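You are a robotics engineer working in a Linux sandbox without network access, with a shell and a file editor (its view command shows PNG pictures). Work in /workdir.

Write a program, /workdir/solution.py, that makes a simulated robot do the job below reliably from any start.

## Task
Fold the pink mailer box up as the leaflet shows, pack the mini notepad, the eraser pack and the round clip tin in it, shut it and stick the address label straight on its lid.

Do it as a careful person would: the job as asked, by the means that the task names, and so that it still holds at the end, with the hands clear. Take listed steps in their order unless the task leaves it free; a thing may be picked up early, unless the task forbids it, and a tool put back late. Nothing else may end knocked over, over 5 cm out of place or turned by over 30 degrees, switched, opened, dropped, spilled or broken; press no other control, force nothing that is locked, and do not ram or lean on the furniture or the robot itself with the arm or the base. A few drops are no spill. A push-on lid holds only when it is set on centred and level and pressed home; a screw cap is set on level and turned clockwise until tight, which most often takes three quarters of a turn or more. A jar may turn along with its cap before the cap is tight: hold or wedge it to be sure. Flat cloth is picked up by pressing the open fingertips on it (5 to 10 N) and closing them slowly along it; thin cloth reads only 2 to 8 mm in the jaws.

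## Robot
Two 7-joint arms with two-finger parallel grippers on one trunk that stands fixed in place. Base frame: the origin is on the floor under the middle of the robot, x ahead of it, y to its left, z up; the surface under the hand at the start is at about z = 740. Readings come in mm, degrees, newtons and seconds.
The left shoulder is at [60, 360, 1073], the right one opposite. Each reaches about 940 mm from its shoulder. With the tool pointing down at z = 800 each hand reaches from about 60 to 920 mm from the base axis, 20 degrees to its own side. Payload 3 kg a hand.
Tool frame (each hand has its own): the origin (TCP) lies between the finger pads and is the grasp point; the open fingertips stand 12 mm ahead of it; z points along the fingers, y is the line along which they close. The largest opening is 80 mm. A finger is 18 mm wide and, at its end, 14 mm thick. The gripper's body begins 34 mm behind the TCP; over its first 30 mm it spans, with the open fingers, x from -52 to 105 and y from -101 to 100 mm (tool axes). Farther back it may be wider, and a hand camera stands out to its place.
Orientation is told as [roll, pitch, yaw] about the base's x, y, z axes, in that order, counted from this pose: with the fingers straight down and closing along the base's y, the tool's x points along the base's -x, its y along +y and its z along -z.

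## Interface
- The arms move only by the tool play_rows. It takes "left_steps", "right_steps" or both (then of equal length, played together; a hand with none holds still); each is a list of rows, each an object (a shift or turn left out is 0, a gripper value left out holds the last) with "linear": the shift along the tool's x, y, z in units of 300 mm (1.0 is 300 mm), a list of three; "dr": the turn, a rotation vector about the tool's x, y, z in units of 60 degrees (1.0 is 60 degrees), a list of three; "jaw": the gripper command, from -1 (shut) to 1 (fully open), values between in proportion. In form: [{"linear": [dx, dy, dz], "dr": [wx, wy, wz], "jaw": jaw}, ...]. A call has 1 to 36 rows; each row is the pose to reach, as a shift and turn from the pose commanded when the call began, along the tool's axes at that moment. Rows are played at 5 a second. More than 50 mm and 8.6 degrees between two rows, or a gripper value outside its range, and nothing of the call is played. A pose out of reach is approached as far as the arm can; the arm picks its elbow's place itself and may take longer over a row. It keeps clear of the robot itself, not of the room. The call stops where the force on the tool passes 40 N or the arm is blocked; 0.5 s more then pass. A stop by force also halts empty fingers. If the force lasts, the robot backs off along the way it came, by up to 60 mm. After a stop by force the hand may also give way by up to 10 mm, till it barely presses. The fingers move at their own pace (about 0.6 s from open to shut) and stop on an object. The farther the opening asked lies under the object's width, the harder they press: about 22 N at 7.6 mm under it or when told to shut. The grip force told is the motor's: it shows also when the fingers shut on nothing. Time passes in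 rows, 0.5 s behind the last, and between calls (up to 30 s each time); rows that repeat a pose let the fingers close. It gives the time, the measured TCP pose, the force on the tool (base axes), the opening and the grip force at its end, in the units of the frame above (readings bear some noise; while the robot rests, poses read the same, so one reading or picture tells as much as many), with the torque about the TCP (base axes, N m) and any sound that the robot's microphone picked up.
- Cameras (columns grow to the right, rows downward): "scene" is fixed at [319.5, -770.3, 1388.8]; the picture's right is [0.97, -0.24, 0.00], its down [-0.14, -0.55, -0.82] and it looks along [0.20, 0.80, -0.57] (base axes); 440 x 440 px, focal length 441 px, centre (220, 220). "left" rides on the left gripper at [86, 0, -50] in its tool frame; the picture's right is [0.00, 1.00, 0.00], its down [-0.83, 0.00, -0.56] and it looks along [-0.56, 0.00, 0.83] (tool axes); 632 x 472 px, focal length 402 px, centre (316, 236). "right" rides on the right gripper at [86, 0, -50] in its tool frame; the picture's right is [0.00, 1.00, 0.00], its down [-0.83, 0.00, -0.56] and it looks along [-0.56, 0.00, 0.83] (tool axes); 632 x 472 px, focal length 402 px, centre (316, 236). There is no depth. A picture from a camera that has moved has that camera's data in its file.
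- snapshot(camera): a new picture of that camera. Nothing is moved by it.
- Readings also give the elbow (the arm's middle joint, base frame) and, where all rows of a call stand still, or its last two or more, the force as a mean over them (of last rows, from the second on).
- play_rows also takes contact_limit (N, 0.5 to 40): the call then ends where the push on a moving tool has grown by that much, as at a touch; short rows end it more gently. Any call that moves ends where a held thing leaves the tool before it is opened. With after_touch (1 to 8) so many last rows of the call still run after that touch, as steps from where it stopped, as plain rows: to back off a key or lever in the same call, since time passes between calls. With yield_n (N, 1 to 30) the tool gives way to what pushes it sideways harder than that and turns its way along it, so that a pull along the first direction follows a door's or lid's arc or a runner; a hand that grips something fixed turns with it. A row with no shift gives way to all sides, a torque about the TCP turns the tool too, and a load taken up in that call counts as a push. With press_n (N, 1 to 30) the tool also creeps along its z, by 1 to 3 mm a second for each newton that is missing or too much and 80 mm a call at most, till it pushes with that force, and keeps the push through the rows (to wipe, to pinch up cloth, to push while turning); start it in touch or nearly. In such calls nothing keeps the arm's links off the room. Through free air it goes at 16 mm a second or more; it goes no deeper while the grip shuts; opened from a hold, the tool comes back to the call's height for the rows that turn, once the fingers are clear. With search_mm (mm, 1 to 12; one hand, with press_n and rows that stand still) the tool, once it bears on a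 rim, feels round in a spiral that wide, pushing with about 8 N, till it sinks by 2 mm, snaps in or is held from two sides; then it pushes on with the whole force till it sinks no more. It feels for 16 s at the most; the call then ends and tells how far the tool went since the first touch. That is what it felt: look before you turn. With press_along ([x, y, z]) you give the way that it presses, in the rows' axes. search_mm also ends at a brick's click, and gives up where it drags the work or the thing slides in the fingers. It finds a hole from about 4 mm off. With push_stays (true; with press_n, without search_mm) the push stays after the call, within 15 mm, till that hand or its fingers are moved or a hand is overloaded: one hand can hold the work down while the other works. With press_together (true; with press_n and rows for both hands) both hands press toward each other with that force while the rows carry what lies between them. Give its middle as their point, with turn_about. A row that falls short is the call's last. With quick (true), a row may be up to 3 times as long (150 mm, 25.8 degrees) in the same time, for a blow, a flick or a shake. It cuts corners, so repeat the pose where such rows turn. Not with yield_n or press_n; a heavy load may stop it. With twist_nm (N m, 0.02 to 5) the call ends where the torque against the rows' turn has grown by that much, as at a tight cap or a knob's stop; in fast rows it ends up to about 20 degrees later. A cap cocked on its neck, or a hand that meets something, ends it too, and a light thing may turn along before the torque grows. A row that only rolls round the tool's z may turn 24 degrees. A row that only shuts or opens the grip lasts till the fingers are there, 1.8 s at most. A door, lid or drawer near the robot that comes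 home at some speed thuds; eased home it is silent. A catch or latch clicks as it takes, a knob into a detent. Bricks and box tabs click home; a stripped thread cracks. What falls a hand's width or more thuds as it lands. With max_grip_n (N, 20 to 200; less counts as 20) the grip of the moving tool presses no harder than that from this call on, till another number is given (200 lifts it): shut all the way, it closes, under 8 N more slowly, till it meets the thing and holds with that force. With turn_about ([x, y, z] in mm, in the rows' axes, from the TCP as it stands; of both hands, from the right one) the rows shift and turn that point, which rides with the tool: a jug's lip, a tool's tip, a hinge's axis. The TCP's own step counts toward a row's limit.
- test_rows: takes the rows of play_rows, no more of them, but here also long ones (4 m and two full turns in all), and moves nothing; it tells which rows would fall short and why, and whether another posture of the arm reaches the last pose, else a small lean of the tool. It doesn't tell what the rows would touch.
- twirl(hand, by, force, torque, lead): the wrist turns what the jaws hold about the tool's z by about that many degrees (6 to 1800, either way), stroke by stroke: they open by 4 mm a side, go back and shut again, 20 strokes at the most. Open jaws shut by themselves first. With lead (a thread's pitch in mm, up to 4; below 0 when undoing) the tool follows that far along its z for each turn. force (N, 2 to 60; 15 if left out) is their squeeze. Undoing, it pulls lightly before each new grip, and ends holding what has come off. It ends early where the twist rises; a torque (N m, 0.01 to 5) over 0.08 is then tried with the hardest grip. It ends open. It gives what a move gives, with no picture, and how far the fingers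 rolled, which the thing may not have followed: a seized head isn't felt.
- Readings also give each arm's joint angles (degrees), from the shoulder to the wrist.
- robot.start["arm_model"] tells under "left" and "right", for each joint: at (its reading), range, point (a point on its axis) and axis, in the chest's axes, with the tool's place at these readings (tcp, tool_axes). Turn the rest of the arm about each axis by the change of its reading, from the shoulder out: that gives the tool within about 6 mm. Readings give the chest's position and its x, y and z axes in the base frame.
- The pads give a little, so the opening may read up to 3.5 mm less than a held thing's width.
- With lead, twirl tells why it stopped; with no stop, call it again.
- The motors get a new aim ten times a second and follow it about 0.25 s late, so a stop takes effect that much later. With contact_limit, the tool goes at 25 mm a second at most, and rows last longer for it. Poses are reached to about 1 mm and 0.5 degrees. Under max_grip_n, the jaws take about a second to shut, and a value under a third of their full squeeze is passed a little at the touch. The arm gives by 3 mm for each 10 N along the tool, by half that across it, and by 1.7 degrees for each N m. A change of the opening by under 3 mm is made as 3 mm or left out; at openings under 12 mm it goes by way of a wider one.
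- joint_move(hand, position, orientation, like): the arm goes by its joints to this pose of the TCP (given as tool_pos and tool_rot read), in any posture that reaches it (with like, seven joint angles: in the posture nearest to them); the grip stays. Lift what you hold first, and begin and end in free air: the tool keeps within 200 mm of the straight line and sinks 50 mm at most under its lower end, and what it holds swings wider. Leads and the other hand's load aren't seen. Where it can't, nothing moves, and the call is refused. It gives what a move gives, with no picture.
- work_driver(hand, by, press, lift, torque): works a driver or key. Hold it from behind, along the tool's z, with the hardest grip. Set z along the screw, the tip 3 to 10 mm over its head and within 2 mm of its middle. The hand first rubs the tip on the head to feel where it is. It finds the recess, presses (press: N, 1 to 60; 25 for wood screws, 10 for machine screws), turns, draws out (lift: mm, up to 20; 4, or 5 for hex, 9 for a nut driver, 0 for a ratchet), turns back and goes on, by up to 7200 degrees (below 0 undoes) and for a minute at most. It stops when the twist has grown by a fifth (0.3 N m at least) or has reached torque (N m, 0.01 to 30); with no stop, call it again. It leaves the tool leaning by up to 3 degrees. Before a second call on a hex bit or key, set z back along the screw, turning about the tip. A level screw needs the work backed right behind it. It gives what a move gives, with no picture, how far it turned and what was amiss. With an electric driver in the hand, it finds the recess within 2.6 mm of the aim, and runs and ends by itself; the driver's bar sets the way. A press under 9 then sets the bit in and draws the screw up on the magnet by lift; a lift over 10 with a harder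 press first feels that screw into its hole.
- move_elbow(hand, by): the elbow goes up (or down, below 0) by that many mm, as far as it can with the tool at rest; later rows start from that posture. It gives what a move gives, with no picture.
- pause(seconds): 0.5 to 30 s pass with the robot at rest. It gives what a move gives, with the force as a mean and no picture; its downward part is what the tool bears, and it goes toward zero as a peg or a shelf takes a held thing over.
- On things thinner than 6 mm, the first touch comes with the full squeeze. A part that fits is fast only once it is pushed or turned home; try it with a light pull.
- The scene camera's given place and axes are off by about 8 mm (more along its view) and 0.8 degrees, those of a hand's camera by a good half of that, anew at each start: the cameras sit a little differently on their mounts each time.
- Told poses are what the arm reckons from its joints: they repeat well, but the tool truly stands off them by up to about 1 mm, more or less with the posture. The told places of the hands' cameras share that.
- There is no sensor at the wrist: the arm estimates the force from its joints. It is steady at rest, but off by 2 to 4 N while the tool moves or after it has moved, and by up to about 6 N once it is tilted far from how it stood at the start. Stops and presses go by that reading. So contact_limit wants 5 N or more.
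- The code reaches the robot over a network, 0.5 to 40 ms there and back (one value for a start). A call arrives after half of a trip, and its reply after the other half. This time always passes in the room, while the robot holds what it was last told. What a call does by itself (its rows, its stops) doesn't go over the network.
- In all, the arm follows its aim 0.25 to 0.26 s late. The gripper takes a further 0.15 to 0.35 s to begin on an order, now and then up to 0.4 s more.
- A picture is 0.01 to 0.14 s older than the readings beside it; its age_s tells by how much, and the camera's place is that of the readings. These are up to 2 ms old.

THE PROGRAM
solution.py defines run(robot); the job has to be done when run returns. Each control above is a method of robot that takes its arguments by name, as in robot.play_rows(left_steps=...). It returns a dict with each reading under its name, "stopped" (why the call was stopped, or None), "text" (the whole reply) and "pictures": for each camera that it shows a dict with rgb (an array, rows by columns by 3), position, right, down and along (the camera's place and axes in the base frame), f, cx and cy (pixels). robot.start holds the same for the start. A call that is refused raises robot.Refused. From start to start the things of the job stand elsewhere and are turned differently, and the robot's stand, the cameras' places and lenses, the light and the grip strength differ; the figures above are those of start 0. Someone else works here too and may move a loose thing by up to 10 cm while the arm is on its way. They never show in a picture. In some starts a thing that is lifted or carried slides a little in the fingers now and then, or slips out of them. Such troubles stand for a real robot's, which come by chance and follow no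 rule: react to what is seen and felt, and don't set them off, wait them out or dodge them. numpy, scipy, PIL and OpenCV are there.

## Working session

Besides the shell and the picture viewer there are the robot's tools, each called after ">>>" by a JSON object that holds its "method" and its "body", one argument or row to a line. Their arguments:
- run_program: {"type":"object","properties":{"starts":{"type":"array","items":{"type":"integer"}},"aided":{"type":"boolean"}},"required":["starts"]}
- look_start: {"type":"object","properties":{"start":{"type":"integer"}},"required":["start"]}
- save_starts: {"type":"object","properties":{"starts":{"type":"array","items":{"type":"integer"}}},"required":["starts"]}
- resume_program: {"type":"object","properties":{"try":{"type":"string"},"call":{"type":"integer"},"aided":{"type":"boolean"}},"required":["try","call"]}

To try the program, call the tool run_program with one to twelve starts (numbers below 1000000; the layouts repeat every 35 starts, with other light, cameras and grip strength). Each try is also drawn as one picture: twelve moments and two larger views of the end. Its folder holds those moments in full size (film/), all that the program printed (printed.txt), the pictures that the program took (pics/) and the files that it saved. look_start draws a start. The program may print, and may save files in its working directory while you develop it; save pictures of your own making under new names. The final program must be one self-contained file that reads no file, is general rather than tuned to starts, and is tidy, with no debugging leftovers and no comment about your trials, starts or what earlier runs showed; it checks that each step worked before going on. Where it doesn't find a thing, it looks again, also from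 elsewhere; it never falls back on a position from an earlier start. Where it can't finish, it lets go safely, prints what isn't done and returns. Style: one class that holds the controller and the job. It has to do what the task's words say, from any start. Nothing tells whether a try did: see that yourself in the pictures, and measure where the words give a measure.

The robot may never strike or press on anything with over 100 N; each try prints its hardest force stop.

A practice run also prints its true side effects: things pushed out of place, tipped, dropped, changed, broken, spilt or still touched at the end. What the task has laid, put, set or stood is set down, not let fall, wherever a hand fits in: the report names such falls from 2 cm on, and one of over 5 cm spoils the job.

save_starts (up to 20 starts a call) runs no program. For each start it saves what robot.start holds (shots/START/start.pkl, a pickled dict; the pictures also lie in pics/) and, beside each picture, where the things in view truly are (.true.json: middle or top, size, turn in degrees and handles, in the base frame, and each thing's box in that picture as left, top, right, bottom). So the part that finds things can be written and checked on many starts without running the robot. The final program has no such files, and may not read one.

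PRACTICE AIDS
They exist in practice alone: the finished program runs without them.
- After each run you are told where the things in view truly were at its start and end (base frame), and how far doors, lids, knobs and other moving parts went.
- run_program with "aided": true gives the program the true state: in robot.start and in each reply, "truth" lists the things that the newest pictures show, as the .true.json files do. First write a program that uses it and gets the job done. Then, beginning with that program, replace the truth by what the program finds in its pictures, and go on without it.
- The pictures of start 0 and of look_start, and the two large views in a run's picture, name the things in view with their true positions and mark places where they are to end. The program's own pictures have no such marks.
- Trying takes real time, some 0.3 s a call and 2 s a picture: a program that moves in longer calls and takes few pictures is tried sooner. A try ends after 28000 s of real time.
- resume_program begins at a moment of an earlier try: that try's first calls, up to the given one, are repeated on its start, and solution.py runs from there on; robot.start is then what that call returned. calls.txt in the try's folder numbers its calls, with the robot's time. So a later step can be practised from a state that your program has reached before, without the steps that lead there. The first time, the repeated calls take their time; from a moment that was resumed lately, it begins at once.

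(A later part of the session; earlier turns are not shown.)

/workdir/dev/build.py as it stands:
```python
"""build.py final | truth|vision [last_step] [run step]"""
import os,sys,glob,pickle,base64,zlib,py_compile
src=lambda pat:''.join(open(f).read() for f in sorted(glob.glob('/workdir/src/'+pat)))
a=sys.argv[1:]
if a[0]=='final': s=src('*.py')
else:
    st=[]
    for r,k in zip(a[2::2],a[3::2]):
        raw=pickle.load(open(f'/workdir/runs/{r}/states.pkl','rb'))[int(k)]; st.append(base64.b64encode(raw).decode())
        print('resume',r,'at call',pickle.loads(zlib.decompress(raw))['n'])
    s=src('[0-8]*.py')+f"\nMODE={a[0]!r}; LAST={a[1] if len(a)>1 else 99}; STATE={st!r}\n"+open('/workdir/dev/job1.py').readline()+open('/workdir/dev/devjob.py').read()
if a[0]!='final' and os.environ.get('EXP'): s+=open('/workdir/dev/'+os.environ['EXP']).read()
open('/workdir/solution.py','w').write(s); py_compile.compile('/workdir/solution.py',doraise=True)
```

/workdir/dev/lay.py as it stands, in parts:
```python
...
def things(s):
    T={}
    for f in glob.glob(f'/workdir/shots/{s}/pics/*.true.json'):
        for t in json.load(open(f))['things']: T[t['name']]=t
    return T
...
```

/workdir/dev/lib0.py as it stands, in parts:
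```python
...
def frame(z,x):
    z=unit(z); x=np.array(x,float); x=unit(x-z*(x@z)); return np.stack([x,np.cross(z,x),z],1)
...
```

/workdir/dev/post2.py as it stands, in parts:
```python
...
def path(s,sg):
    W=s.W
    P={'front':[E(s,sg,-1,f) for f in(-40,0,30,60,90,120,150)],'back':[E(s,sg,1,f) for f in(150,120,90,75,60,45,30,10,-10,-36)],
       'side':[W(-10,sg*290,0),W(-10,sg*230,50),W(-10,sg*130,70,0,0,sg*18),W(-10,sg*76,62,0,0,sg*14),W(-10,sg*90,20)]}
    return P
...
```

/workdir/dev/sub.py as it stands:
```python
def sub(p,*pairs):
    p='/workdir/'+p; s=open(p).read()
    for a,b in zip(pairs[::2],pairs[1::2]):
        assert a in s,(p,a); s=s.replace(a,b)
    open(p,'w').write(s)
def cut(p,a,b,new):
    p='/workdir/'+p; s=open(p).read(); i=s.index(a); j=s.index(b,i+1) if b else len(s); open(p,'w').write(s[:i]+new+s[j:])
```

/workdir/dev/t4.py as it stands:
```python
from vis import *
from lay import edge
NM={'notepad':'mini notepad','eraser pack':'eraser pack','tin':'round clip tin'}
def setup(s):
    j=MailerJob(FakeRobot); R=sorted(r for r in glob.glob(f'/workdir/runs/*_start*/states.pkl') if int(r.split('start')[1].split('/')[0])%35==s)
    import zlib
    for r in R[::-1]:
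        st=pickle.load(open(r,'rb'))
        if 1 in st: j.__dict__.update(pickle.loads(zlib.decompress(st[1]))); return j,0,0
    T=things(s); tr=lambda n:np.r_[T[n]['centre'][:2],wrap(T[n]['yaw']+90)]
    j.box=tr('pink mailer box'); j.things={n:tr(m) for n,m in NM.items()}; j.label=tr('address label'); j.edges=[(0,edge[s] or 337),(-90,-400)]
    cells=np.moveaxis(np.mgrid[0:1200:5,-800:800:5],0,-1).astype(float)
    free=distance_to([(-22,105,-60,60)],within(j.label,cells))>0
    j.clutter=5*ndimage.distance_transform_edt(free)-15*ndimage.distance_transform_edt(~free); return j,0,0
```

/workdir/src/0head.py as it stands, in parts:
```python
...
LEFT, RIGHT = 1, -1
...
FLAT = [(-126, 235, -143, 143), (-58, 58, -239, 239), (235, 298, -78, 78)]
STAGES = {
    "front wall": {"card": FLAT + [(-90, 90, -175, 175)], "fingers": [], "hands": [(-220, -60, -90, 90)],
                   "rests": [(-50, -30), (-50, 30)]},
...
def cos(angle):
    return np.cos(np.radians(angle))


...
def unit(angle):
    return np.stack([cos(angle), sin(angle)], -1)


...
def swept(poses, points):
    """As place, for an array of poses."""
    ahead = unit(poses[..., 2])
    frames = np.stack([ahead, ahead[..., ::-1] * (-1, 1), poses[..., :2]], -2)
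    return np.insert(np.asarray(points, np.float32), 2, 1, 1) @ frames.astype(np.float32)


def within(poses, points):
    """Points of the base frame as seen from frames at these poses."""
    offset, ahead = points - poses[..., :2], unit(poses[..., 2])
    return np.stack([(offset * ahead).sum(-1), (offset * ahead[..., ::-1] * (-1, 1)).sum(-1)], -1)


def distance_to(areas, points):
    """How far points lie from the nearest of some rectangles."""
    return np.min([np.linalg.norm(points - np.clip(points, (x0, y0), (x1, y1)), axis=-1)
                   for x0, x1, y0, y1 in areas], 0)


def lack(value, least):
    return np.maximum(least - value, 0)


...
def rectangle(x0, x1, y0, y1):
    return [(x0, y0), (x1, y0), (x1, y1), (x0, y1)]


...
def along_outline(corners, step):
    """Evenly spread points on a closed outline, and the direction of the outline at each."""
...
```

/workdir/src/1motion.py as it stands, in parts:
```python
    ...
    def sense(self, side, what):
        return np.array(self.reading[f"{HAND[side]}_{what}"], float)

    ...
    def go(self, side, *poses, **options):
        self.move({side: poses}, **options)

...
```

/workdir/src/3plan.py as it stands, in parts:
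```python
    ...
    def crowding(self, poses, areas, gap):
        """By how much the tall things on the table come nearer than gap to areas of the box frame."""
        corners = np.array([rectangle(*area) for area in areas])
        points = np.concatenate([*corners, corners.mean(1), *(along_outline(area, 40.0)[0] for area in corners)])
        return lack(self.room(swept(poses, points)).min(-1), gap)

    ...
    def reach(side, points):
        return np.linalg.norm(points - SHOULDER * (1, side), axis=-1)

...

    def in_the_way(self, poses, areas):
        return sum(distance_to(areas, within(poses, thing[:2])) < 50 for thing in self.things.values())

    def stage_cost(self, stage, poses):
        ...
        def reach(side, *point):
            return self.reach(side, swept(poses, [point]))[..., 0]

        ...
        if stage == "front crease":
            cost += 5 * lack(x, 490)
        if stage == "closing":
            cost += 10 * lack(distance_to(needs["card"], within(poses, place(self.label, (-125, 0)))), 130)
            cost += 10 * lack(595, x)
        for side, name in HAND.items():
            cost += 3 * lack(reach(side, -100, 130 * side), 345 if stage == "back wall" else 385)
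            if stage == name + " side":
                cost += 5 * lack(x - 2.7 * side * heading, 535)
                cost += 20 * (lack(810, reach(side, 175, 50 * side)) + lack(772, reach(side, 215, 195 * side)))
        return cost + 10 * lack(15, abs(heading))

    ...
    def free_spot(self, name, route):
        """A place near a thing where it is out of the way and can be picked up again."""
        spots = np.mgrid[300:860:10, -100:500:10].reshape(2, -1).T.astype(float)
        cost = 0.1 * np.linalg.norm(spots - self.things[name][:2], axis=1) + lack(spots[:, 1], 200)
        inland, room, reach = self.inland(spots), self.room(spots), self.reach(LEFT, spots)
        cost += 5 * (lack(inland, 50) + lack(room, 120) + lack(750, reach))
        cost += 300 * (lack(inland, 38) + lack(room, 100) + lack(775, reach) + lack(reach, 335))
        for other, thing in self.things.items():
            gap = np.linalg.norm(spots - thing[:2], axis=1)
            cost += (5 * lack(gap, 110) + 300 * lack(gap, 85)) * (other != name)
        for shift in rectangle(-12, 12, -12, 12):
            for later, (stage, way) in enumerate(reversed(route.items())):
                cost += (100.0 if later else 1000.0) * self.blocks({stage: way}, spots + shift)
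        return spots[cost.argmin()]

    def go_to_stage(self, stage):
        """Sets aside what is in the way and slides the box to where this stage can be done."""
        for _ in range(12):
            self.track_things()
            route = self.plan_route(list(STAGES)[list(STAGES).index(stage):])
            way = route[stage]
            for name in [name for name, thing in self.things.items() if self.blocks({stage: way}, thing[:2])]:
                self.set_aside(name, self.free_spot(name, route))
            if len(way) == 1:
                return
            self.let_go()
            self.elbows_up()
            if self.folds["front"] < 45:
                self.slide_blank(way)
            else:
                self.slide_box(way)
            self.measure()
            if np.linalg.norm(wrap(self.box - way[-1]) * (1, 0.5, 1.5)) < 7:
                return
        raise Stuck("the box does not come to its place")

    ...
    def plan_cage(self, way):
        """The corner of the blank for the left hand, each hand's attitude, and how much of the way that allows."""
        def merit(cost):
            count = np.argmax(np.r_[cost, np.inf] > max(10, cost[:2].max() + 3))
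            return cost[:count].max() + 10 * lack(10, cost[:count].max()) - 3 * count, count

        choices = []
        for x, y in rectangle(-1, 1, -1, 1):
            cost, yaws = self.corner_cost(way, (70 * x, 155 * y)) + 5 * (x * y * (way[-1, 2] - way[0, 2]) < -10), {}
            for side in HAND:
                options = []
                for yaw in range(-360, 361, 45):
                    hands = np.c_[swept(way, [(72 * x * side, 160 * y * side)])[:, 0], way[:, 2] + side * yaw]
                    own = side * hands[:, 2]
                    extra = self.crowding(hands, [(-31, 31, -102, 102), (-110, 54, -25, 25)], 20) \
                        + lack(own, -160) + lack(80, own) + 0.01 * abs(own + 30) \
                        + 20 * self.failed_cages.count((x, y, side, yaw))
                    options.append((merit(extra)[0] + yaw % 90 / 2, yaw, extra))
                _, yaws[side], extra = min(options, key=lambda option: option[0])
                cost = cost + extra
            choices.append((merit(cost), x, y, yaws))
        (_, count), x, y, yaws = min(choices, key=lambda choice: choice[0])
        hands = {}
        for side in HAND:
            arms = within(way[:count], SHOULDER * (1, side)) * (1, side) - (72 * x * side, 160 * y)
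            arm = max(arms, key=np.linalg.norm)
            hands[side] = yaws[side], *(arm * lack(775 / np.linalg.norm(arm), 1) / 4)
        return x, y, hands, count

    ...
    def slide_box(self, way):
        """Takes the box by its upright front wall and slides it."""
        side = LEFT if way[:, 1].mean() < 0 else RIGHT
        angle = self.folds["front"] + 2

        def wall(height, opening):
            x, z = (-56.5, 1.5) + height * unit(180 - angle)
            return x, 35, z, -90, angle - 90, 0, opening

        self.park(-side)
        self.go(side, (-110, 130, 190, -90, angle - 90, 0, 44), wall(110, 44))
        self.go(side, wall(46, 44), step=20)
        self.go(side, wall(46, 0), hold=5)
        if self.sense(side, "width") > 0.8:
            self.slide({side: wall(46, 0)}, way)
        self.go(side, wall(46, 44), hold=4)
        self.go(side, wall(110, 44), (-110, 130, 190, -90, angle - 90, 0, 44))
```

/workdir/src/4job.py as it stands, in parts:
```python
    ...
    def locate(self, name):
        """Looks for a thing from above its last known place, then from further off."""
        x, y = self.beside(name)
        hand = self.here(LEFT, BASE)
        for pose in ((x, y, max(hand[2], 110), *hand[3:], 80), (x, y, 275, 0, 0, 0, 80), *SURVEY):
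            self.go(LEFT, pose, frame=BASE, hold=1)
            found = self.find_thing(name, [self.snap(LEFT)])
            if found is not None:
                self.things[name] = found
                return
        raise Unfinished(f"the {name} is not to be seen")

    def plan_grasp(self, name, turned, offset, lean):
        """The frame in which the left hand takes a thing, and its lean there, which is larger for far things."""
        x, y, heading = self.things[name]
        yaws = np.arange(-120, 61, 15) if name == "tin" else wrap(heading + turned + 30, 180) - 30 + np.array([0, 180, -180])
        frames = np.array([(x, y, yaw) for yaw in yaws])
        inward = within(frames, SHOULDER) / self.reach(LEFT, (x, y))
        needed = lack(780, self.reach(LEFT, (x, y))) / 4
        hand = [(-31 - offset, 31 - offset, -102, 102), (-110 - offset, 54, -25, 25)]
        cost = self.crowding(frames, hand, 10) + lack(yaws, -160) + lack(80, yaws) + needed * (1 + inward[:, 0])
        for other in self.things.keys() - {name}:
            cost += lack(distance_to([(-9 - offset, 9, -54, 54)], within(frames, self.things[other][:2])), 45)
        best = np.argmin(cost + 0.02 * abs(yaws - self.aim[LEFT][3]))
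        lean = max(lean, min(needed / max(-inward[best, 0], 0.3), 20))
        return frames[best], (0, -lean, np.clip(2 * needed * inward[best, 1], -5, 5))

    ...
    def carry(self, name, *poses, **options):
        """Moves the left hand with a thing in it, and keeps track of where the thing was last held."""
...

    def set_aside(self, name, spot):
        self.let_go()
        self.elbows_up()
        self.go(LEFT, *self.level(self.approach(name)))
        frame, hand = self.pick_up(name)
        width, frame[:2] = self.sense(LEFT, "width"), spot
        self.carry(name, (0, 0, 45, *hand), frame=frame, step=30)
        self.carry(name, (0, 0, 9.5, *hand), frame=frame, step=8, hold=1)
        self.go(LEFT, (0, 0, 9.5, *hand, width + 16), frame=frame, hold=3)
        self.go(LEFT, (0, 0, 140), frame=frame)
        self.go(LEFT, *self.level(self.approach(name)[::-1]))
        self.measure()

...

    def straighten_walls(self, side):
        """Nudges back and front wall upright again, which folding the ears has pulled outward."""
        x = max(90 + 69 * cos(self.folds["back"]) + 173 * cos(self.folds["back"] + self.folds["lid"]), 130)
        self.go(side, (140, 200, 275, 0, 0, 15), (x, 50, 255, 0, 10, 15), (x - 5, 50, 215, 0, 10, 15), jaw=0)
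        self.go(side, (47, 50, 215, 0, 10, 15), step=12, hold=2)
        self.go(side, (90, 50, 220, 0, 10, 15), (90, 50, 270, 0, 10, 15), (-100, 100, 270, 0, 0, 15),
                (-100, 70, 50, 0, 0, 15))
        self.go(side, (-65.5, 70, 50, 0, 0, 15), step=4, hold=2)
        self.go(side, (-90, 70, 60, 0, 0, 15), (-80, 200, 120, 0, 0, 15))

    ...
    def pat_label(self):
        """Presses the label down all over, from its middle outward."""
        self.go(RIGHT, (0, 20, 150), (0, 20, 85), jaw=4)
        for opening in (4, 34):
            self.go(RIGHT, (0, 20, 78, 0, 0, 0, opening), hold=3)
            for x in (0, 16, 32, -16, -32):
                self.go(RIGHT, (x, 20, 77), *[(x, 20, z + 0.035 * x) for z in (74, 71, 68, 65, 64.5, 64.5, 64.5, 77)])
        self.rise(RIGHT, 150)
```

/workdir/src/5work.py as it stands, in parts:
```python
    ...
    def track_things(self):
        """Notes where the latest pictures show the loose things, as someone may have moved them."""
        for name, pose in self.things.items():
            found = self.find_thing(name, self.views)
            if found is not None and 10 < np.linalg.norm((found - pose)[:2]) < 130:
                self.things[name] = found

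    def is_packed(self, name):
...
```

```bash
cd /workdir && python - <<'E'
import sys; sys.path.insert(0,'dev')
from sub import *
sub('src/3plan.py',
'''    def in_the_way(self, poses, areas):
        return sum(distance_to(areas, within(poses, thing[:2])) < 50 for thing in self.things.values())
''','''    def box_gap(self, points):
        """How far points lie from where the box stands up, allowing for a sagging lid."""
        areas = [area for name, parts in RAISED.items() if self.folds[name] > 45 for area in parts]
        return distance_to(areas or [(1e4,) * 4], within(self.box, points))

    def hand_gap(self, frames):
        """How far from the box a hand stays that reaches down to the table in each of these frames."""
        outline = np.concatenate([along_outline(rectangle(*area), 15.0)[0] for area in HAND_AREAS])
        return self.box_gap(swept(frames, outline)).min(-1)

    def can_take(self, name):
        return self.hand_gap(self.plan_grasp(name, 0, 0, 0)[0]) > 3

    def in_the_way(self, poses, areas):
        """How many things would have to be moved; one that lies too close to the box for that counts for many."""
        return sum((distance_to(areas, within(poses, thing[:2])) < 50) * (1 if self.can_take(name) else 15)
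                   for name, thing in self.things.items())
''',
'''lack(810, reach(side, 175, 50 * side)) + lack(772, reach(side, 215, 195 * side)))''',
'''lack(810, reach(side, behind, 50 * side)) + lack(772, reach(side, 215, 195 * side)))''',
'''                cost += 5 * lack(x - 2.7 * side * heading, 535)
''','''                behind = max(175, self.lid_end()[0] + 45 if self.folds["back"] > 45 else 0)
                cost += 5 * lack(x - 2.7 * side * heading, 535)
''',
'''        cost += 300 * (lack(inland, 38) + lack(room, 100) + lack(775, reach) + lack(reach, 335))
''','''        cost += 300 * (lack(inland, 38) + lack(room, 100) + lack(775, reach) + lack(reach, 335))
        cost += 300 * lack(self.box_gap(spots), 120)
''',
'''                self.set_aside(name, self.free_spot(name, route))
''','''                if self.can_take(name):
                    self.set_aside(name, self.free_spot(name, route))
''',
'''[(-31, 31, -102, 102), (-110, 54, -25, 25)], 20)''','''HAND_AREAS, 20)''',
'''        self.go(side, wall(46, 44), hold=4)
        self.go(side, wall(110, 44), (-110, 130, 190, -90, angle - 90, 0, 44))''',
'''        self.go(side, wall(46, 16), hold=4)
        self.go(side, wall(80, 16), step=12)
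        self.go(side, wall(110, 44), (-110, 130, 190, -90, angle - 90, 0, 44))''')
sub('src/4job.py',
'''        hand = [(-31 - offset, 31 - offset, -102, 102), (-110 - offset, 54, -25, 25)]
        cost = self.crowding(frames, hand, 10) + lack(yaws, -160) + lack(80, yaws) + needed * (1 + inward[:, 0])
''','''        hands = np.c_[swept(frames, [(-offset, 0)])[:, 0], yaws]
        cost = self.crowding(hands, HAND_AREAS, 10) + 2 * lack(self.hand_gap(hands), 20)
        cost += lack(yaws, -160) + lack(80, yaws) + needed * (1 + inward[:, 0])
''',
'''        width, frame[:2] = self.sense(LEFT, "width"), spot
        self.carry(name, (0, 0, 45, *hand), frame=frame, step=30)
''','''        width, way, frame[:2] = self.sense(LEFT, "width"), self.round_the_box(frame[:2], spot), spot
        self.carry(name, *[(*point, 45, *hand) for point in within(frame, way)], frame=frame, step=30)
''',
'''    def set_aside(self, name, spot):
''','''    def round_the_box(self, start, end):
        """The points of a way to a place for a hand that is low down, bent to the left where it nears the box."""
        line = np.linspace(start, end, int(np.linalg.norm(end - start) / 40) + 2)
        tries = line[:, None] + np.outer(np.arange(0, 600, 10), unit(self.box[2] + 90))
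        shifts = np.argmax(self.box_gap(tries) > 120, 1)
        return np.r_[tries[np.arange(len(line)), shifts], [end]] if shifts.any() else line[-1:]

    def set_aside(self, name, spot):
''',
'''    def straighten_walls(self, side):
''','''    def lid_end(self):
        """Where (x, z) the tuck flap ends while it is in line with the raised lid."""
        return (56, 2) + 69 * unit(self.folds["back"]) + 173 * unit(self.folds["back"] + self.folds["lid"])

    def straighten_walls(self, side):
''',
'''        x = max(90 + 69 * cos(self.folds["back"]) + 173 * cos(self.folds["back"] + self.folds["lid"]), 130)
        self.go(side, (140, 200, 275, 0, 0, 15), (x, 50, 255, 0, 10, 15), (x - 5, 50, 215, 0, 10, 15), jaw=0)
''','''        x, z = np.clip(self.lid_end() + (34, -18), (130, 150), (260, 215))
        self.go(side, (140, 200, 275, 0, 0, 15), (x, 50, 255, 0, 10, 15), (x - 5, 50, z, 0, 10, 15), jaw=0)
''',
'''                self.go(RIGHT, (x, 20, 77), *[(x, 20, z + 0.035 * x) for z in (74, 71, 68, 65, 64.5, 64.5, 64.5, 77)])
''','''                pat = [(x, 20, z + 0.035 * x) for z in (74, 71, 68, 65, 64.5, 64.5, 64.5, 77)]
                self.go(RIGHT, (x, 20, 77), *pat, step=6)
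''')
sub('src/5work.py',
'''        """Notes where the latest pictures show the loose things, as someone may have moved them."""
''','''        """Notes where the latest pictures show the loose things, as someone or the box may have moved them."""
''',
'''            if found is not None and 10 < np.linalg.norm((found - pose)[:2]) < 130:
                self.things[name] = found
''','''            if found is not None:
                shift, on_card = np.linalg.norm((found - pose)[:2]), distance_to(FLAT, within(self.box, found[:2])) < 10
                if 10 < shift < (300 if on_card else 130):
                    self.things[name] = found
''')
sub('src/0head.py',
'''STAGES = {
''','''RAISED = {"front": [(-105, -50, -145, 145)], "back": [(-50, 50, -100, 100), (50, 150, -145, 145)]}
STAGES = {
''')
E
sed -n 8,42p src/0head.py; sed -n 1,30p dev/dry.py | cut -c1-200
```

```text
A side is +1 (left) or -1 (right). Hand poses are written for the left hand and mirrored for the right one.
"""
import itertools
import re

import cv2
import numpy as np
from scipy import ndimage, sparse
from scipy.sparse.csgraph import dijkstra
from scipy.spatial.transform import Rotation

TABLE = 740.0
BASE = (0.0, 0.0, 0.0)
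SHOULDER = np.array([60.0, 360.0])
LEFT, RIGHT = 1, -1
HAND = {LEFT: "left", RIGHT: "right"}
FINGERS_DOWN = np.diag([-1.0, 1.0, -1.0])
ELBOW_OUT, ELBOW_UP, ELBOW_IN = -45, 0, 65
LOOK = (-25, 185, 275, -60, -5, 9, 80)
SURVEY = ((470, 250, 350, 0, 22, 0, 80), (600, 200, 260, -90), (600, 230, 270), (600, 180, 270, 90, 0, 25),
          (560, 200, 320, 0, 25))

# Colours as (log red/green, log blue/green), relative to the table's wood.
COLOURS = {"wood": (0.0, 0.0), "card": (0.13, 0.40), "grey": (-0.19, 0.35), "violet": (0.05, 0.85),
           "notepad": (0.0, -0.55), "eraser pack": (-0.62, 0.11), "tin": (-0.58, 0.60)}
THINGS = {"notepad": (72.0, 50.0), "eraser pack": (62.0, 42.0), "tin": (49.0, 49.0)}

# What each stage needs, as rectangles (x0, x1, y0, y1) and points of the box frame. card: where the box lies;
# fingers: where fingers come down to the table; hands: where the hands pass low; rests: what must lie on the table.
FLAT = [(-126, 235, -143, 143), (-58, 58, -239, 239), (235, 298, -78, 78)]
RAISED = {"front": [(-105, -50, -145, 145)], "back": [(-50, 50, -100, 100), (50, 150, -145, 145)]}
STAGES = {
    "front wall": {"card": FLAT + [(-90, 90, -175, 175)], "fingers": [], "hands": [(-220, -60, -90, 90)],
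                   "rests": [(-50, -30), (-50, 30)]},
    "back wall": {"card": FLAT, "fingers": [(297, 335, -65, 45)], "hands": [(290, 365, -125, 105)],
from vis import *
import t4,arm,time,sys,inspect
LO,HI=np.array(arm.AM['right']['range']).T; GAP=160
def gap(q):
    C=[]
    for h in q:
        p,R,P,A=arm.fk(h,q[h]); C.append(np.concatenate([np.linspace(a,b,7) for a,b in zip([P[1],P[3],P[5],P[6]-110*R[:,2]],[P[3],P[5],P[6]-110*R[:,2],P[6]+30*R[:,2]])]))
    return np.linalg.norm(C[0][:,None]-C[1],axis=2).min()
class Fake:
    class Refused(Exception): pass
    def __init__(s):
        s.start=dict(FakeRobot.start); s.r=dict(s.start); s.t=0; s.psi={'left':0,'right':0}; s.worst={}; s.said=[]
        s.q={h:np.array(s.r[h+'_joint angles']) for h in s.psi}
    def play_rows(s,**k):
        for h in('left','right'):
            if h+'_steps' not in k: continue
            R=Rotation.from_euler('xyz',s.r[h+'_tool_rot'],degrees=True).as_matrix()@FINGERS_DOWN; p=np.array(s.r[h+'_tool_pos']); a=np.zeros(3); b=Rotation.identity()
            assert len(k[h+'_steps'])<=36
            for row in k[h+'_steps']:
                d=np.array(row['linear'])*300; r=Rotation.from_rotvec(np.array(row['dr'])*60,degrees=True)
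                assert np.linalg.norm(d-a)<=50 and (r*b.inv()).magnitude()<np.radians(8.6); a,b=d,r
                if 'jaw' in row: s.r[h+'_width']=max((row['jaw']+1)*40,50 if s.who() in('pick_up',) else 3)
                if KIN: s.q[h],e,_=arm.ik(h,p+R@d,R@r.as_matrix(),s.q[h],it=5); s.note(h,min(e,99),p+R@d,R@r.as_matrix())
            s.r[h+'_tool_pos']=p+R@d; s.r[h+'_tool_rot']=Rotation.from_matrix(R@r.as_matrix()@FINGERS_DOWN).as_euler('xyz',degrees=True)
            s.q[h]=arm.ik(h,p+R@d,R@r.as_matrix(),s.q[h])[0]; s.r[h+'_joint angles']=s.q[h]
            n=len(k[h+'_steps'])
        if KIN:
            d=gap(s.q); key=s.who()+'.gap'
            if d<s.worst.get(key,(GAP,))[0]: s.worst[key]=(d,0)
        s.t+=n/5+.5
```

```bash
cd /workdir && python - <<'E'
import sys; sys.path.insert(0,'dev')
from sub import *
sub('src/0head.py','''RAISED = {"front": [(-105, -50, -145, 145)], "back": [(-50, 50, -100, 100), (50, 150, -145, 145)]}
''','',
'''# What each stage needs''','''# Seen from above, as rectangles (x0, x1, y0, y1): a hand with its camera, and the box where a raised wall takes it.
HAND_AREAS = [(-31, 31, -102, 102), (-110, 54, -25, 25)]
RAISED = {"front": [(-105, -50, -145, 145)], "back": [(-50, 50, -100, 100), (50, 150, -145, 145)]}

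# What each stage needs''','as rectangles (x0, x1, y0, y1) and points of the box frame','as rectangles and points of the box frame')
E
python dev/build.py vision; cat dev/ds.sh; (KIN=0 python dev/dry.py 7 17 19 21 22 23 > /tmp/d1.txt 2>&1 &  KIN=0 python dev/dry.py 8 26 27 28 30 31 > /tmp/d2.txt 2>&1; wait); sh dev/ds.sh | cut -c1-220
```

```text
cat /tmp/d1.txt /tmp/d2.txt | awk '/^  t=/{print p $0; next}{p=$0}' | sed -E 's/ c[-0-9,]+/c/g; s/ park (...) \[[^]]*\]/ P\1/g; s/\[[^]]*\]//; s/  +/ /g' | cut -c1-260
7 c >494,21,-3 Pnot >534,141,2 >544,57,2 >524,57,12 t=955 
17 cc >495,-136,-8 Pera Ptin >545,80,-3 t=965 
19 cc Ptin >528,-75,6 >538,-75,1 t=912 
21 c >491,-7,0 Pnot >531,101,5 >521,-55,-10 t=958 
22 Ptincc >496,-1,-15 Pera >566,131,-10 >536,-1,0 t=948 
8 Pnot Ptincc >499,-3,-15 >599,117,-20 Pnot >569,-15,10 t=987 
26 Pnotcc >542,29,-8 >552,-79,-3 t=896 
27 cc >521,-17,-1 Pera >601,67,-6 >581,-17,-1 t=958 
28 c >493,4,-3 Pnot >543,136,-3 >533,16,-3 t=920 
30 cc >458,2,-3 >498,-10,2 Pnot >538,146,2 >548,50,2 >518,50,12 t=984 
31 Pnotc >528,-124,2 >508,-28,12 >538,-124,2 t=917 
```

```bash
cd /workdir && tail -6 /tmp/d1.txt | cut -c1-300; sed -n 30,80p dev/dry.py | cut -c1-260
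```

```text
19 [578. -87. -14.] c538,-87,-14 c508,-87,-9 park tin [680. 290.] >528,-75,6 >538,-75,1
  t=912 
21 [501. -19. -10.] c461,-31,0 >491,-7,0 park not [730. 350.] >531,101,5 >521,-55,-10
  t=958 
22 [576.  83.   0.] park tin [730. 290.] c526,59,0 c476,11,0 >496,-1,-15 park era [790. 200.] >566,131,-10 >536,-1,0
  t=948 
        s.t+=n/5+.5
        return dict(s.r,text='click',stopped='force' if 'contact_limit' in k else None)
    def note(s,h,e,p,R):
        if e>8 and s.who() not in s.said and len(s.said)<3: s.said.append(s.who()); print('\n   !',s.who(),h,(p+12*R[:,2]-(0,0,740)).round(),np.round(attitude(R,0)),s.q[h].round(),end='')
        m=np.minimum(s.q[h]-LO,HI-s.q[h]); w=(-e,m.argmin()+1); key=s.who()+'.'+h[0]
        if w<s.worst.get(key,(-2,)): s.worst[key]=w
    def who(s):
        f=sys._getframe(2)
        while f.f_code.co_name in ('move','go','follow','carry','push','visit','hold_down','rise','reach_to','who','note','play_rows','touch_table','row','<listcomp>','<dictcomp>'): f=f.f_back
        return f.f_code.co_name
    def test_rows(s,**k): return dict(text="")
    def joint_move(s,hand,like,**k):
        s.q[hand]=np.array(like); s.psi[hand]=arm.swivel(hand,arm.fk(hand,like)[2]); s.r[hand+'_joint angles']=like; s.t+=2; s.swings=getattr(s,'swings',0)+1; return dict(s.r)
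def boxpts(s0,s1,u0,u1,v0,v1): return np.array([(u,v,-s) for s in (s0,s1) for u in np.linspace(u0,u1,4) for v in np.linspace(v0,v1,5)])
HULL=np.r_[boxpts(46,112,-31,31,-102,102),boxpts(46,112,-54,110,-25,25),boxpts(0,46,-9,9,-54,54)]
class Dry(MailerJob):
    def row(s,side,pose):
        P=pose[:3]+HULL@tool_axes(*pose[3:6]).T; P=P[(P[:,2]<TABLE+77)|(P[:,2]<TABLE+265)&(P[:,0]>800)&(P[:,1]>-300)]; who=s.robot.who()
        if len(P) and who not in('stick_label','can_reach'):
            d=distance_to([(-20,103,-59,59)],within(s.label,P[:,:2])).min(); r=s.room(P[:,:2]).min()
            if min(d,r+5)<s.robot.worst.get('HIT'+who,(6,))[0]: s.robot.worst['HIT'+who]=(min(d,r+5),d,within(s.box,P[s.room(P[:,:2]).argmin(),:2]).round(),(P[s.room(P[:,:2]).argmin()]-(0,0,740)).round())
        return super().row(side,pose)
    def snap(s,side): return None
    def fit(s,v,l=None): return 1
    def track_things(s): pass
    def is_packed(s,n): return 1
    def is_labelled(s): return 1
    def find_thing(s,n,v): return s.things[n].copy()
    def find_label(s,v,height=75): return s.label
    def survey(s): pass
    def set_aside(s,n,spot): print(' park',n[:3],spot,end=''); super().set_aside(n,spot)
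    def slide(s,h,w): print(' %s%s'%('c' if len(h)>1 else '>',','.join(map(str,w[-1].round().astype(int)))),end=''); super().slide(h,w)
import os; KIN=int(os.environ.get("KIN",1))
rep=lambda f:' '.join('%s:%.0f/%d'%(k.replace('fold_','').replace('_wall',''),*v[:2])+''.join(map(str,v[2:])).replace('.','') for k,v in f.worst.items())
for st in map(int,sys.argv[1:]):
    try: j0,V,sh=t4.setup(st)
    except KeyError: continue
    f=Fake(); j=Dry(f)
    for k in 'box things label edges clutter'.split(): setattr(j,k,getattr(j0,k))
    print(st,j.box,end=''); j.work(); print('\n  t=%.0f'%f.t,rep(f)[:200],flush=True)
```

>>> {"method": "run_program", "body": {
  "starts": [42,43,52,54,56,57,58,61,62,63],
  "aided": true
}}

```text
start 42: the program ran to its end; ended at 1167 s after 527 calls; force stops 0; side effects: none; picture: runs/097_start42/film.png
truly, at the start (base frame, mm): pink mailer box middle [524.0, -4.0, 741.0], turned -93.0 degrees; mini notepad middle [581.0, 305.0, 748.0], turned 60.0 degrees; pink mailer box inside top [528.0, -4.0, 743.0], turned -93.0 degrees; eraser pack middle [679.0, 272.0, 748.0], turned 94.0 degrees; round clip tin middle [833.0, 225.0, 748.0], turned 26.0 degrees; address label middle [669.0, -231.0, 815.0], turned -119.0 degrees; pink mailer box right outer wall middle [518.0, -132.0, 741.0], turned to -0.0 degrees (shut 90.0, open 0.0); pink mailer box right back ear middle [608.0, -123.0, 741.0], turned to 0.0 degrees (shut 90.0, open 0.0); pink mailer box right wall top middle [516.0, -169.0, 741.0], turned to 0.0 degrees (shut 90.0, open 0.0); pink mailer box right inner wall middle [514.0, -207.0, 741.0], turned to 0.0 degrees (shut 90.0, open 0.0); pink mailer box right front ear middle [429.0, -114.0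, 741.0], turned to -0.0 degrees (shut 90.0, open 0.0); pink mailer box left inner wall middle [534.0, 199.0, 741.0], turned to 0.0 degrees (shut 90.0, open 0.0); pink mailer box back wall middle [615.0, -8.0, 741.0], turned to -0.0 degrees (shut 90.0, open 0.0); label feeder middle [707.0, -251.0, 777.0], turned -119.0 degrees; pink mailer box right lid wing middle [699.0, -120.0, 741.0], turned to 0.0 degrees (shut 90.0, open 0.0); pink mailer box left wall top middle [532.0, 162.0, 741.0], turned to 0.0 degrees (shut 90.0, open 0.0)
truly, at the end (base frame, mm): address label middle [502.0, 31.0, 810.0], turned -74.0 degrees; pink mailer box left wall top middle [473.0, 138.0, 810.0], turned to 91.2 degrees (shut 90.0, open 0.0); pink mailer box right wall top middle [521.0, -36.0, 811.0], turned to 87.9 degrees (shut 90.0, open 0.0); pink mailer box left outer wall middle [472.0, 141.0, 776.0], turned to 89.6 degrees (shut 90.0, open 0.0); pink mailer box left lid wing middle [478.0, 126.0, 783.0], turned to 99.2 degrees (shut 90.0, open 0.0); pink mailer box right outer wall middle [521.0, -40.0, 776.0], turned to 89.6 degrees (shut 90.0, open 0.0); pink mailer box right lid wing middle [518.0, -22.0, 783.0], turned to 103.1 degrees (shut 90.0, open 0.0); pink mailer box left inner wall middle [474.0, 134.0, 776.0], turned to 88.2 degrees (shut 90.0, open 0.0); pink mailer box right inner wall middle [520.0, -33.0, 777.0], turned to 91.5 degrees (shut 90.0, open 0.0); label feeder middle [707.0, -251.0, 777.0], turned -119.0 degrees; pink mailer box lid middle [497.0, 51.0, 808.0], turned to 91.5 degrees (shut 90.0, open 0.0); pink mailer box back wall middle [551.0, 65.0, 776.0], turned to 90.9 degrees (shut 90.0, open 0.0); pink mailer box front wall middle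 [442.0, 36.0, 776.0], turned to 89.4 degrees (shut 90.0, open 0.0); pink mailer box tuck flap middle [445.0, 37.0, 775.0], turned to 88.1 degrees (shut 90.0, open 0.0)
truly, parts that move: pink mailer box right outer wall turns from 90 (shut) to 0 (open) degrees: -0 at the start, -0 to 90.4 on the way, 89.6 at the end; pink mailer box right back ear turns from 90 (shut) to 0 (open) degrees: 0 at the start, -44.1 to 155.4 on the way, 89.5 at the end; pink mailer box right wall top turns from 90 (shut) to 0 (open) degrees: 0 at the start, 0 to 89.5 on the way, 87.9 at the end; pink mailer box right inner wall turns from 90 (shut) to 0 (open) degrees: 0 at the start, 0 to 140.8 on the way, 91.5 at the end; pink mailer box right front ear turns from 90 (shut) to 0 (open) degrees: -0 at the start, -41.8 to 154.4 on the way, 89.5 at the end; pink mailer box left inner wall turns from 90 (shut) to 0 (open) degrees: 0 at the start, -0.3 to 140 on the way, 88.2 at the end; pink mailer box back wall turns from 90 (shut) to 0 (open) degrees: -0 at the start, -0 to 153.2 on the way, 90.9 at the end; pink mailer box right lid wing turns from 90 (shut) to 0 (open) degrees: 0 at the start, 0 to 172 on the way, 103.1 at the end
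18 survey [524 -3.3 -2.9] [0 392 -90 -403] [670 -230 -29]
  ! fold_lid_flaps 1410 row 5 (right hand): the held thing left the tool
end t=1163 step 18

start 43: the program ran to its end; ended at 1128 s after 548 calls; force stops 0; side effects: none; picture: runs/097_start43/film.png
truly, at the start (base frame, mm): pink mailer box middle [549.0, 32.0, 741.0], turned -95.0 degrees; mini notepad middle [450.0, 258.0, 748.0], turned 84.0 degrees; pink mailer box inside top [552.0, 32.0, 743.0], turned -95.0 degrees; eraser pack middle [564.0, 338.0, 748.0], turned 161.0 degrees; round clip tin middle [657.0, 287.0, 748.0], turned -43.0 degrees; address label middle [492.0, -337.0, 815.0], turned -88.0 degrees; pink mailer box right inner wall middle [530.0, -170.0, 741.0], turned to 0.0 degrees (shut 90.0, open 0.0); pink mailer box right wall top middle [533.0, -133.0, 741.0], turned to 0.0 degrees (shut 90.0, open 0.0); pink mailer box right back ear middle [627.0, -91.0, 741.0], turned to 0.0 degrees (shut 90.0, open 0.0); pink mailer box right outer wall middle [537.0, -95.0, 741.0], turned to -0.0 degrees (shut 90.0, open 0.0); label feeder middle [535.0, -335.0, 777.0], turned -88.0 degrees; pink mailer box left inner wall middle [567.0, 234.0, 741.0], turned to 0.0 degrees (shut 90.0, open 0.0); pink mailer box right lid wing middle [718.0, -92.0, 741.0], turned to 0.0 degrees (shut 90.0, open 0.0); pink mailer box left wall top middle [564.0, 197.0, 741.0], turned to 0.0 degrees (shut 90.0, open 0.0); pink mailer box right front ear middle [449.0, -74.0, 741.0], turned to -0.0 degrees (shut 90.0, open 0.0); pink mailer box left outer wall middle [560.0, 160.0, 741.0], turned to -0.0 degrees (shut 90.0, open 0.0)
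truly, at the end (base frame, mm): address label middle [590.0, 1.0, 810.0], turned -76.0 degrees; pink mailer box left wall top middle [559.0, 108.0, 811.0], turned to 86.9 degrees (shut 90.0, open 0.0); pink mailer box right wall top middle [602.0, -67.0, 810.0], turned to 92.6 degrees (shut 90.0, open 0.0); pink mailer box left lid wing middle [564.0, 98.0, 783.0], turned to 96.4 degrees (shut 90.0, open 0.0); pink mailer box left outer wall middle [559.0, 112.0, 776.0], turned to 89.6 degrees (shut 90.0, open 0.0); pink mailer box right outer wall middle [603.0, -70.0, 776.0], turned to 89.6 degrees (shut 90.0, open 0.0); pink mailer box right lid wing middle [601.0, -53.0, 783.0], turned to 103.0 degrees (shut 90.0, open 0.0); pink mailer box left inner wall middle [560.0, 105.0, 777.0], turned to 92.5 degrees (shut 90.0, open 0.0); pink mailer box right inner wall middle [602.0, -63.0, 776.0], turned to 86.8 degrees (shut 90.0, open 0.0); pink mailer box lid middle [581.0, 21.0, 808.0], turned to 91.4 degrees (shut 90.0, open 0.0); label feeder middle [535.0, -335.0, 777.0], turned -88.0 degrees; pink mailer box front wall middle [526.0, 7.0, 776.0], turned to 89.4 degrees (shut 90.0, open 0.0); pink mailer box tuck flap middle [529.0, 8.0, 775.0], turned to 88.2 degrees (shut 90.0, open 0.0); pink mailer box back wall middle [635.0, 34.0, 776.0], turned to 91.0 degrees (shut 90.0, open 0.0); yellow drawer frame middle [620.0, -490.0, 763.0], turned -90.0 degrees; purple drawer frame middle [495.0, -490.0, 763.0], turned -90.0 degrees
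truly, parts that move: pink mailer box right inner wall turns from 90 (shut) to 0 (open) degrees: 0 at the start, 0 to 140.8 on the way, 86.8 at the end; pink mailer box right wall top turns from 90 (shut) to 0 (open) degrees: 0 at the start, -0.2 to 94 on the way, 92.6 at the end; pink mailer box right back ear turns from 90 (shut) to 0 (open) degrees: 0 at the start, -43.4 to 155.4 on the way, 89.5 at the end; pink mailer box right outer wall turns from 90 (shut) to 0 (open) degrees: -0 at the start, -0.1 to 90.5 on the way, 89.6 at the end; pink mailer box left inner wall turns from 90 (shut) to 0 (open) degrees: 0 at the start, -0.2 to 140.6 on the way, 92.5 at the end; pink mailer box right lid wing turns from 90 (shut) to 0 (open) degrees: 0 at the start, 0 to 172 on the way, 103 at the end; pink mailer box left wall top turns from 90 (shut) to 0 (open) degrees: 0 at the start, -0.6 to 90.1 on the way, 86.9 at the end; pink mailer box right front ear turns from 90 (shut) to 0 (open) degrees: -0 at the start, -42.8 to 165.4 on the way, 89.5 at the end
18 survey [549 33 -5.3] [0 392 -90 -448] [492 -336 1.9]
end t=1128 step 18

start 52: the program ran to its end; ended at 1310 s after 634 calls; force stops 2, the hardest at 40 N; side effects: none; picture: runs/097_start52/film.png
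truly, at the start (base frame, mm): pink mailer box middle [435.0, -124.0, 741.0], turned -78.0 degrees; mini notepad middle [356.0, 172.0, 748.0], turned -175.0 degrees; pink mailer box inside top [439.0, -123.0, 743.0], turned -78.0 degrees; eraser pack middle [742.0, 104.0, 748.0], turned -81.0 degrees; round clip tin middle [556.0, 148.0, 748.0], turned 129.0 degrees; address label middle [571.0, -378.0, 815.0], turned -113.0 degrees; label feeder middle [611.0, -395.0, 777.0], turned -113.0 degrees; pink mailer box right back ear middle [546.0, -219.0, 741.0], turned to 0.0 degrees (shut 90.0, open 0.0); pink mailer box right lid wing middle [634.0, -193.0, 741.0], turned to 0.0 degrees (shut 90.0, open 0.0); pink mailer box right inner wall middle [476.0, -323.0, 741.0], turned to 0.0 degrees (shut 90.0, open 0.0); pink mailer box right wall top middle [469.0, -286.0, 741.0], turned to 0.0 degrees (shut 90.0, open 0.0); pink mailer box right outer wall middle [461.0, -249.0, 741.0], turned to -0.0 degrees (shut 90.0, open 0.0); pink mailer box left lid wing middle [590.0, 18.0, 741.0], turned to 0.0 degrees (shut 90.0, open 0.0); pink mailer box left back ear middle [499.0, 7.0, 741.0], turned to 0.0 degrees (shut 90.0, open 0.0); pink mailer box back wall middle [524.0, -106.0, 741.0], turned to -0.0 degrees (shut 90.0, open 0.0); leaflet middle [883.0, -183.0, 873.0], turned -92.0 degrees
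truly, at the end (base frame, mm): address label middle [521.0, -79.0, 810.0], turned -97.0 degrees; pink mailer box right wall top middle [512.0, -151.0, 811.0], turned to 89.8 degrees (shut 90.0, open 0.0); pink mailer box left wall top middle [535.0, 28.0, 811.0], turned to 85.9 degrees (shut 90.0, open 0.0); pink mailer box right outer wall middle [512.0, -154.0, 776.0], turned to 89.6 degrees (shut 90.0, open 0.0); pink mailer box left lid wing middle [535.0, 16.0, 783.0], turned to 98.0 degrees (shut 90.0, open 0.0); pink mailer box right lid wing middle [516.0, -137.0, 783.0], turned to 103.0 degrees (shut 90.0, open 0.0); pink mailer box left outer wall middle [535.0, 31.0, 776.0], turned to 89.6 degrees (shut 90.0, open 0.0); pink mailer box left inner wall middle [534.0, 24.0, 777.0], turned to 93.5 degrees (shut 90.0, open 0.0); pink mailer box right inner wall middle [513.0, -147.0, 777.0], turned to 89.6 degrees (shut 90.0, open 0.0); pink mailer box lid middle [524.0, -62.0, 808.0], turned to 91.5 degrees (shut 90.0, open 0.0); pink mailer box front wall middle [467.0, -54.0, 776.0], turned to 89.4 degrees (shut 90.0, open 0.0); pink mailer box tuck flap middle [470.0, -55.0, 775.0], turned to 88.1 degrees (shut 90.0, open 0.0); pink mailer box back wall middle [579.0, -69.0, 776.0], turned to 90.9 degrees (shut 90.0, open 0.0); label feeder middle [611.0, -395.0, 777.0], turned -113.0 degrees
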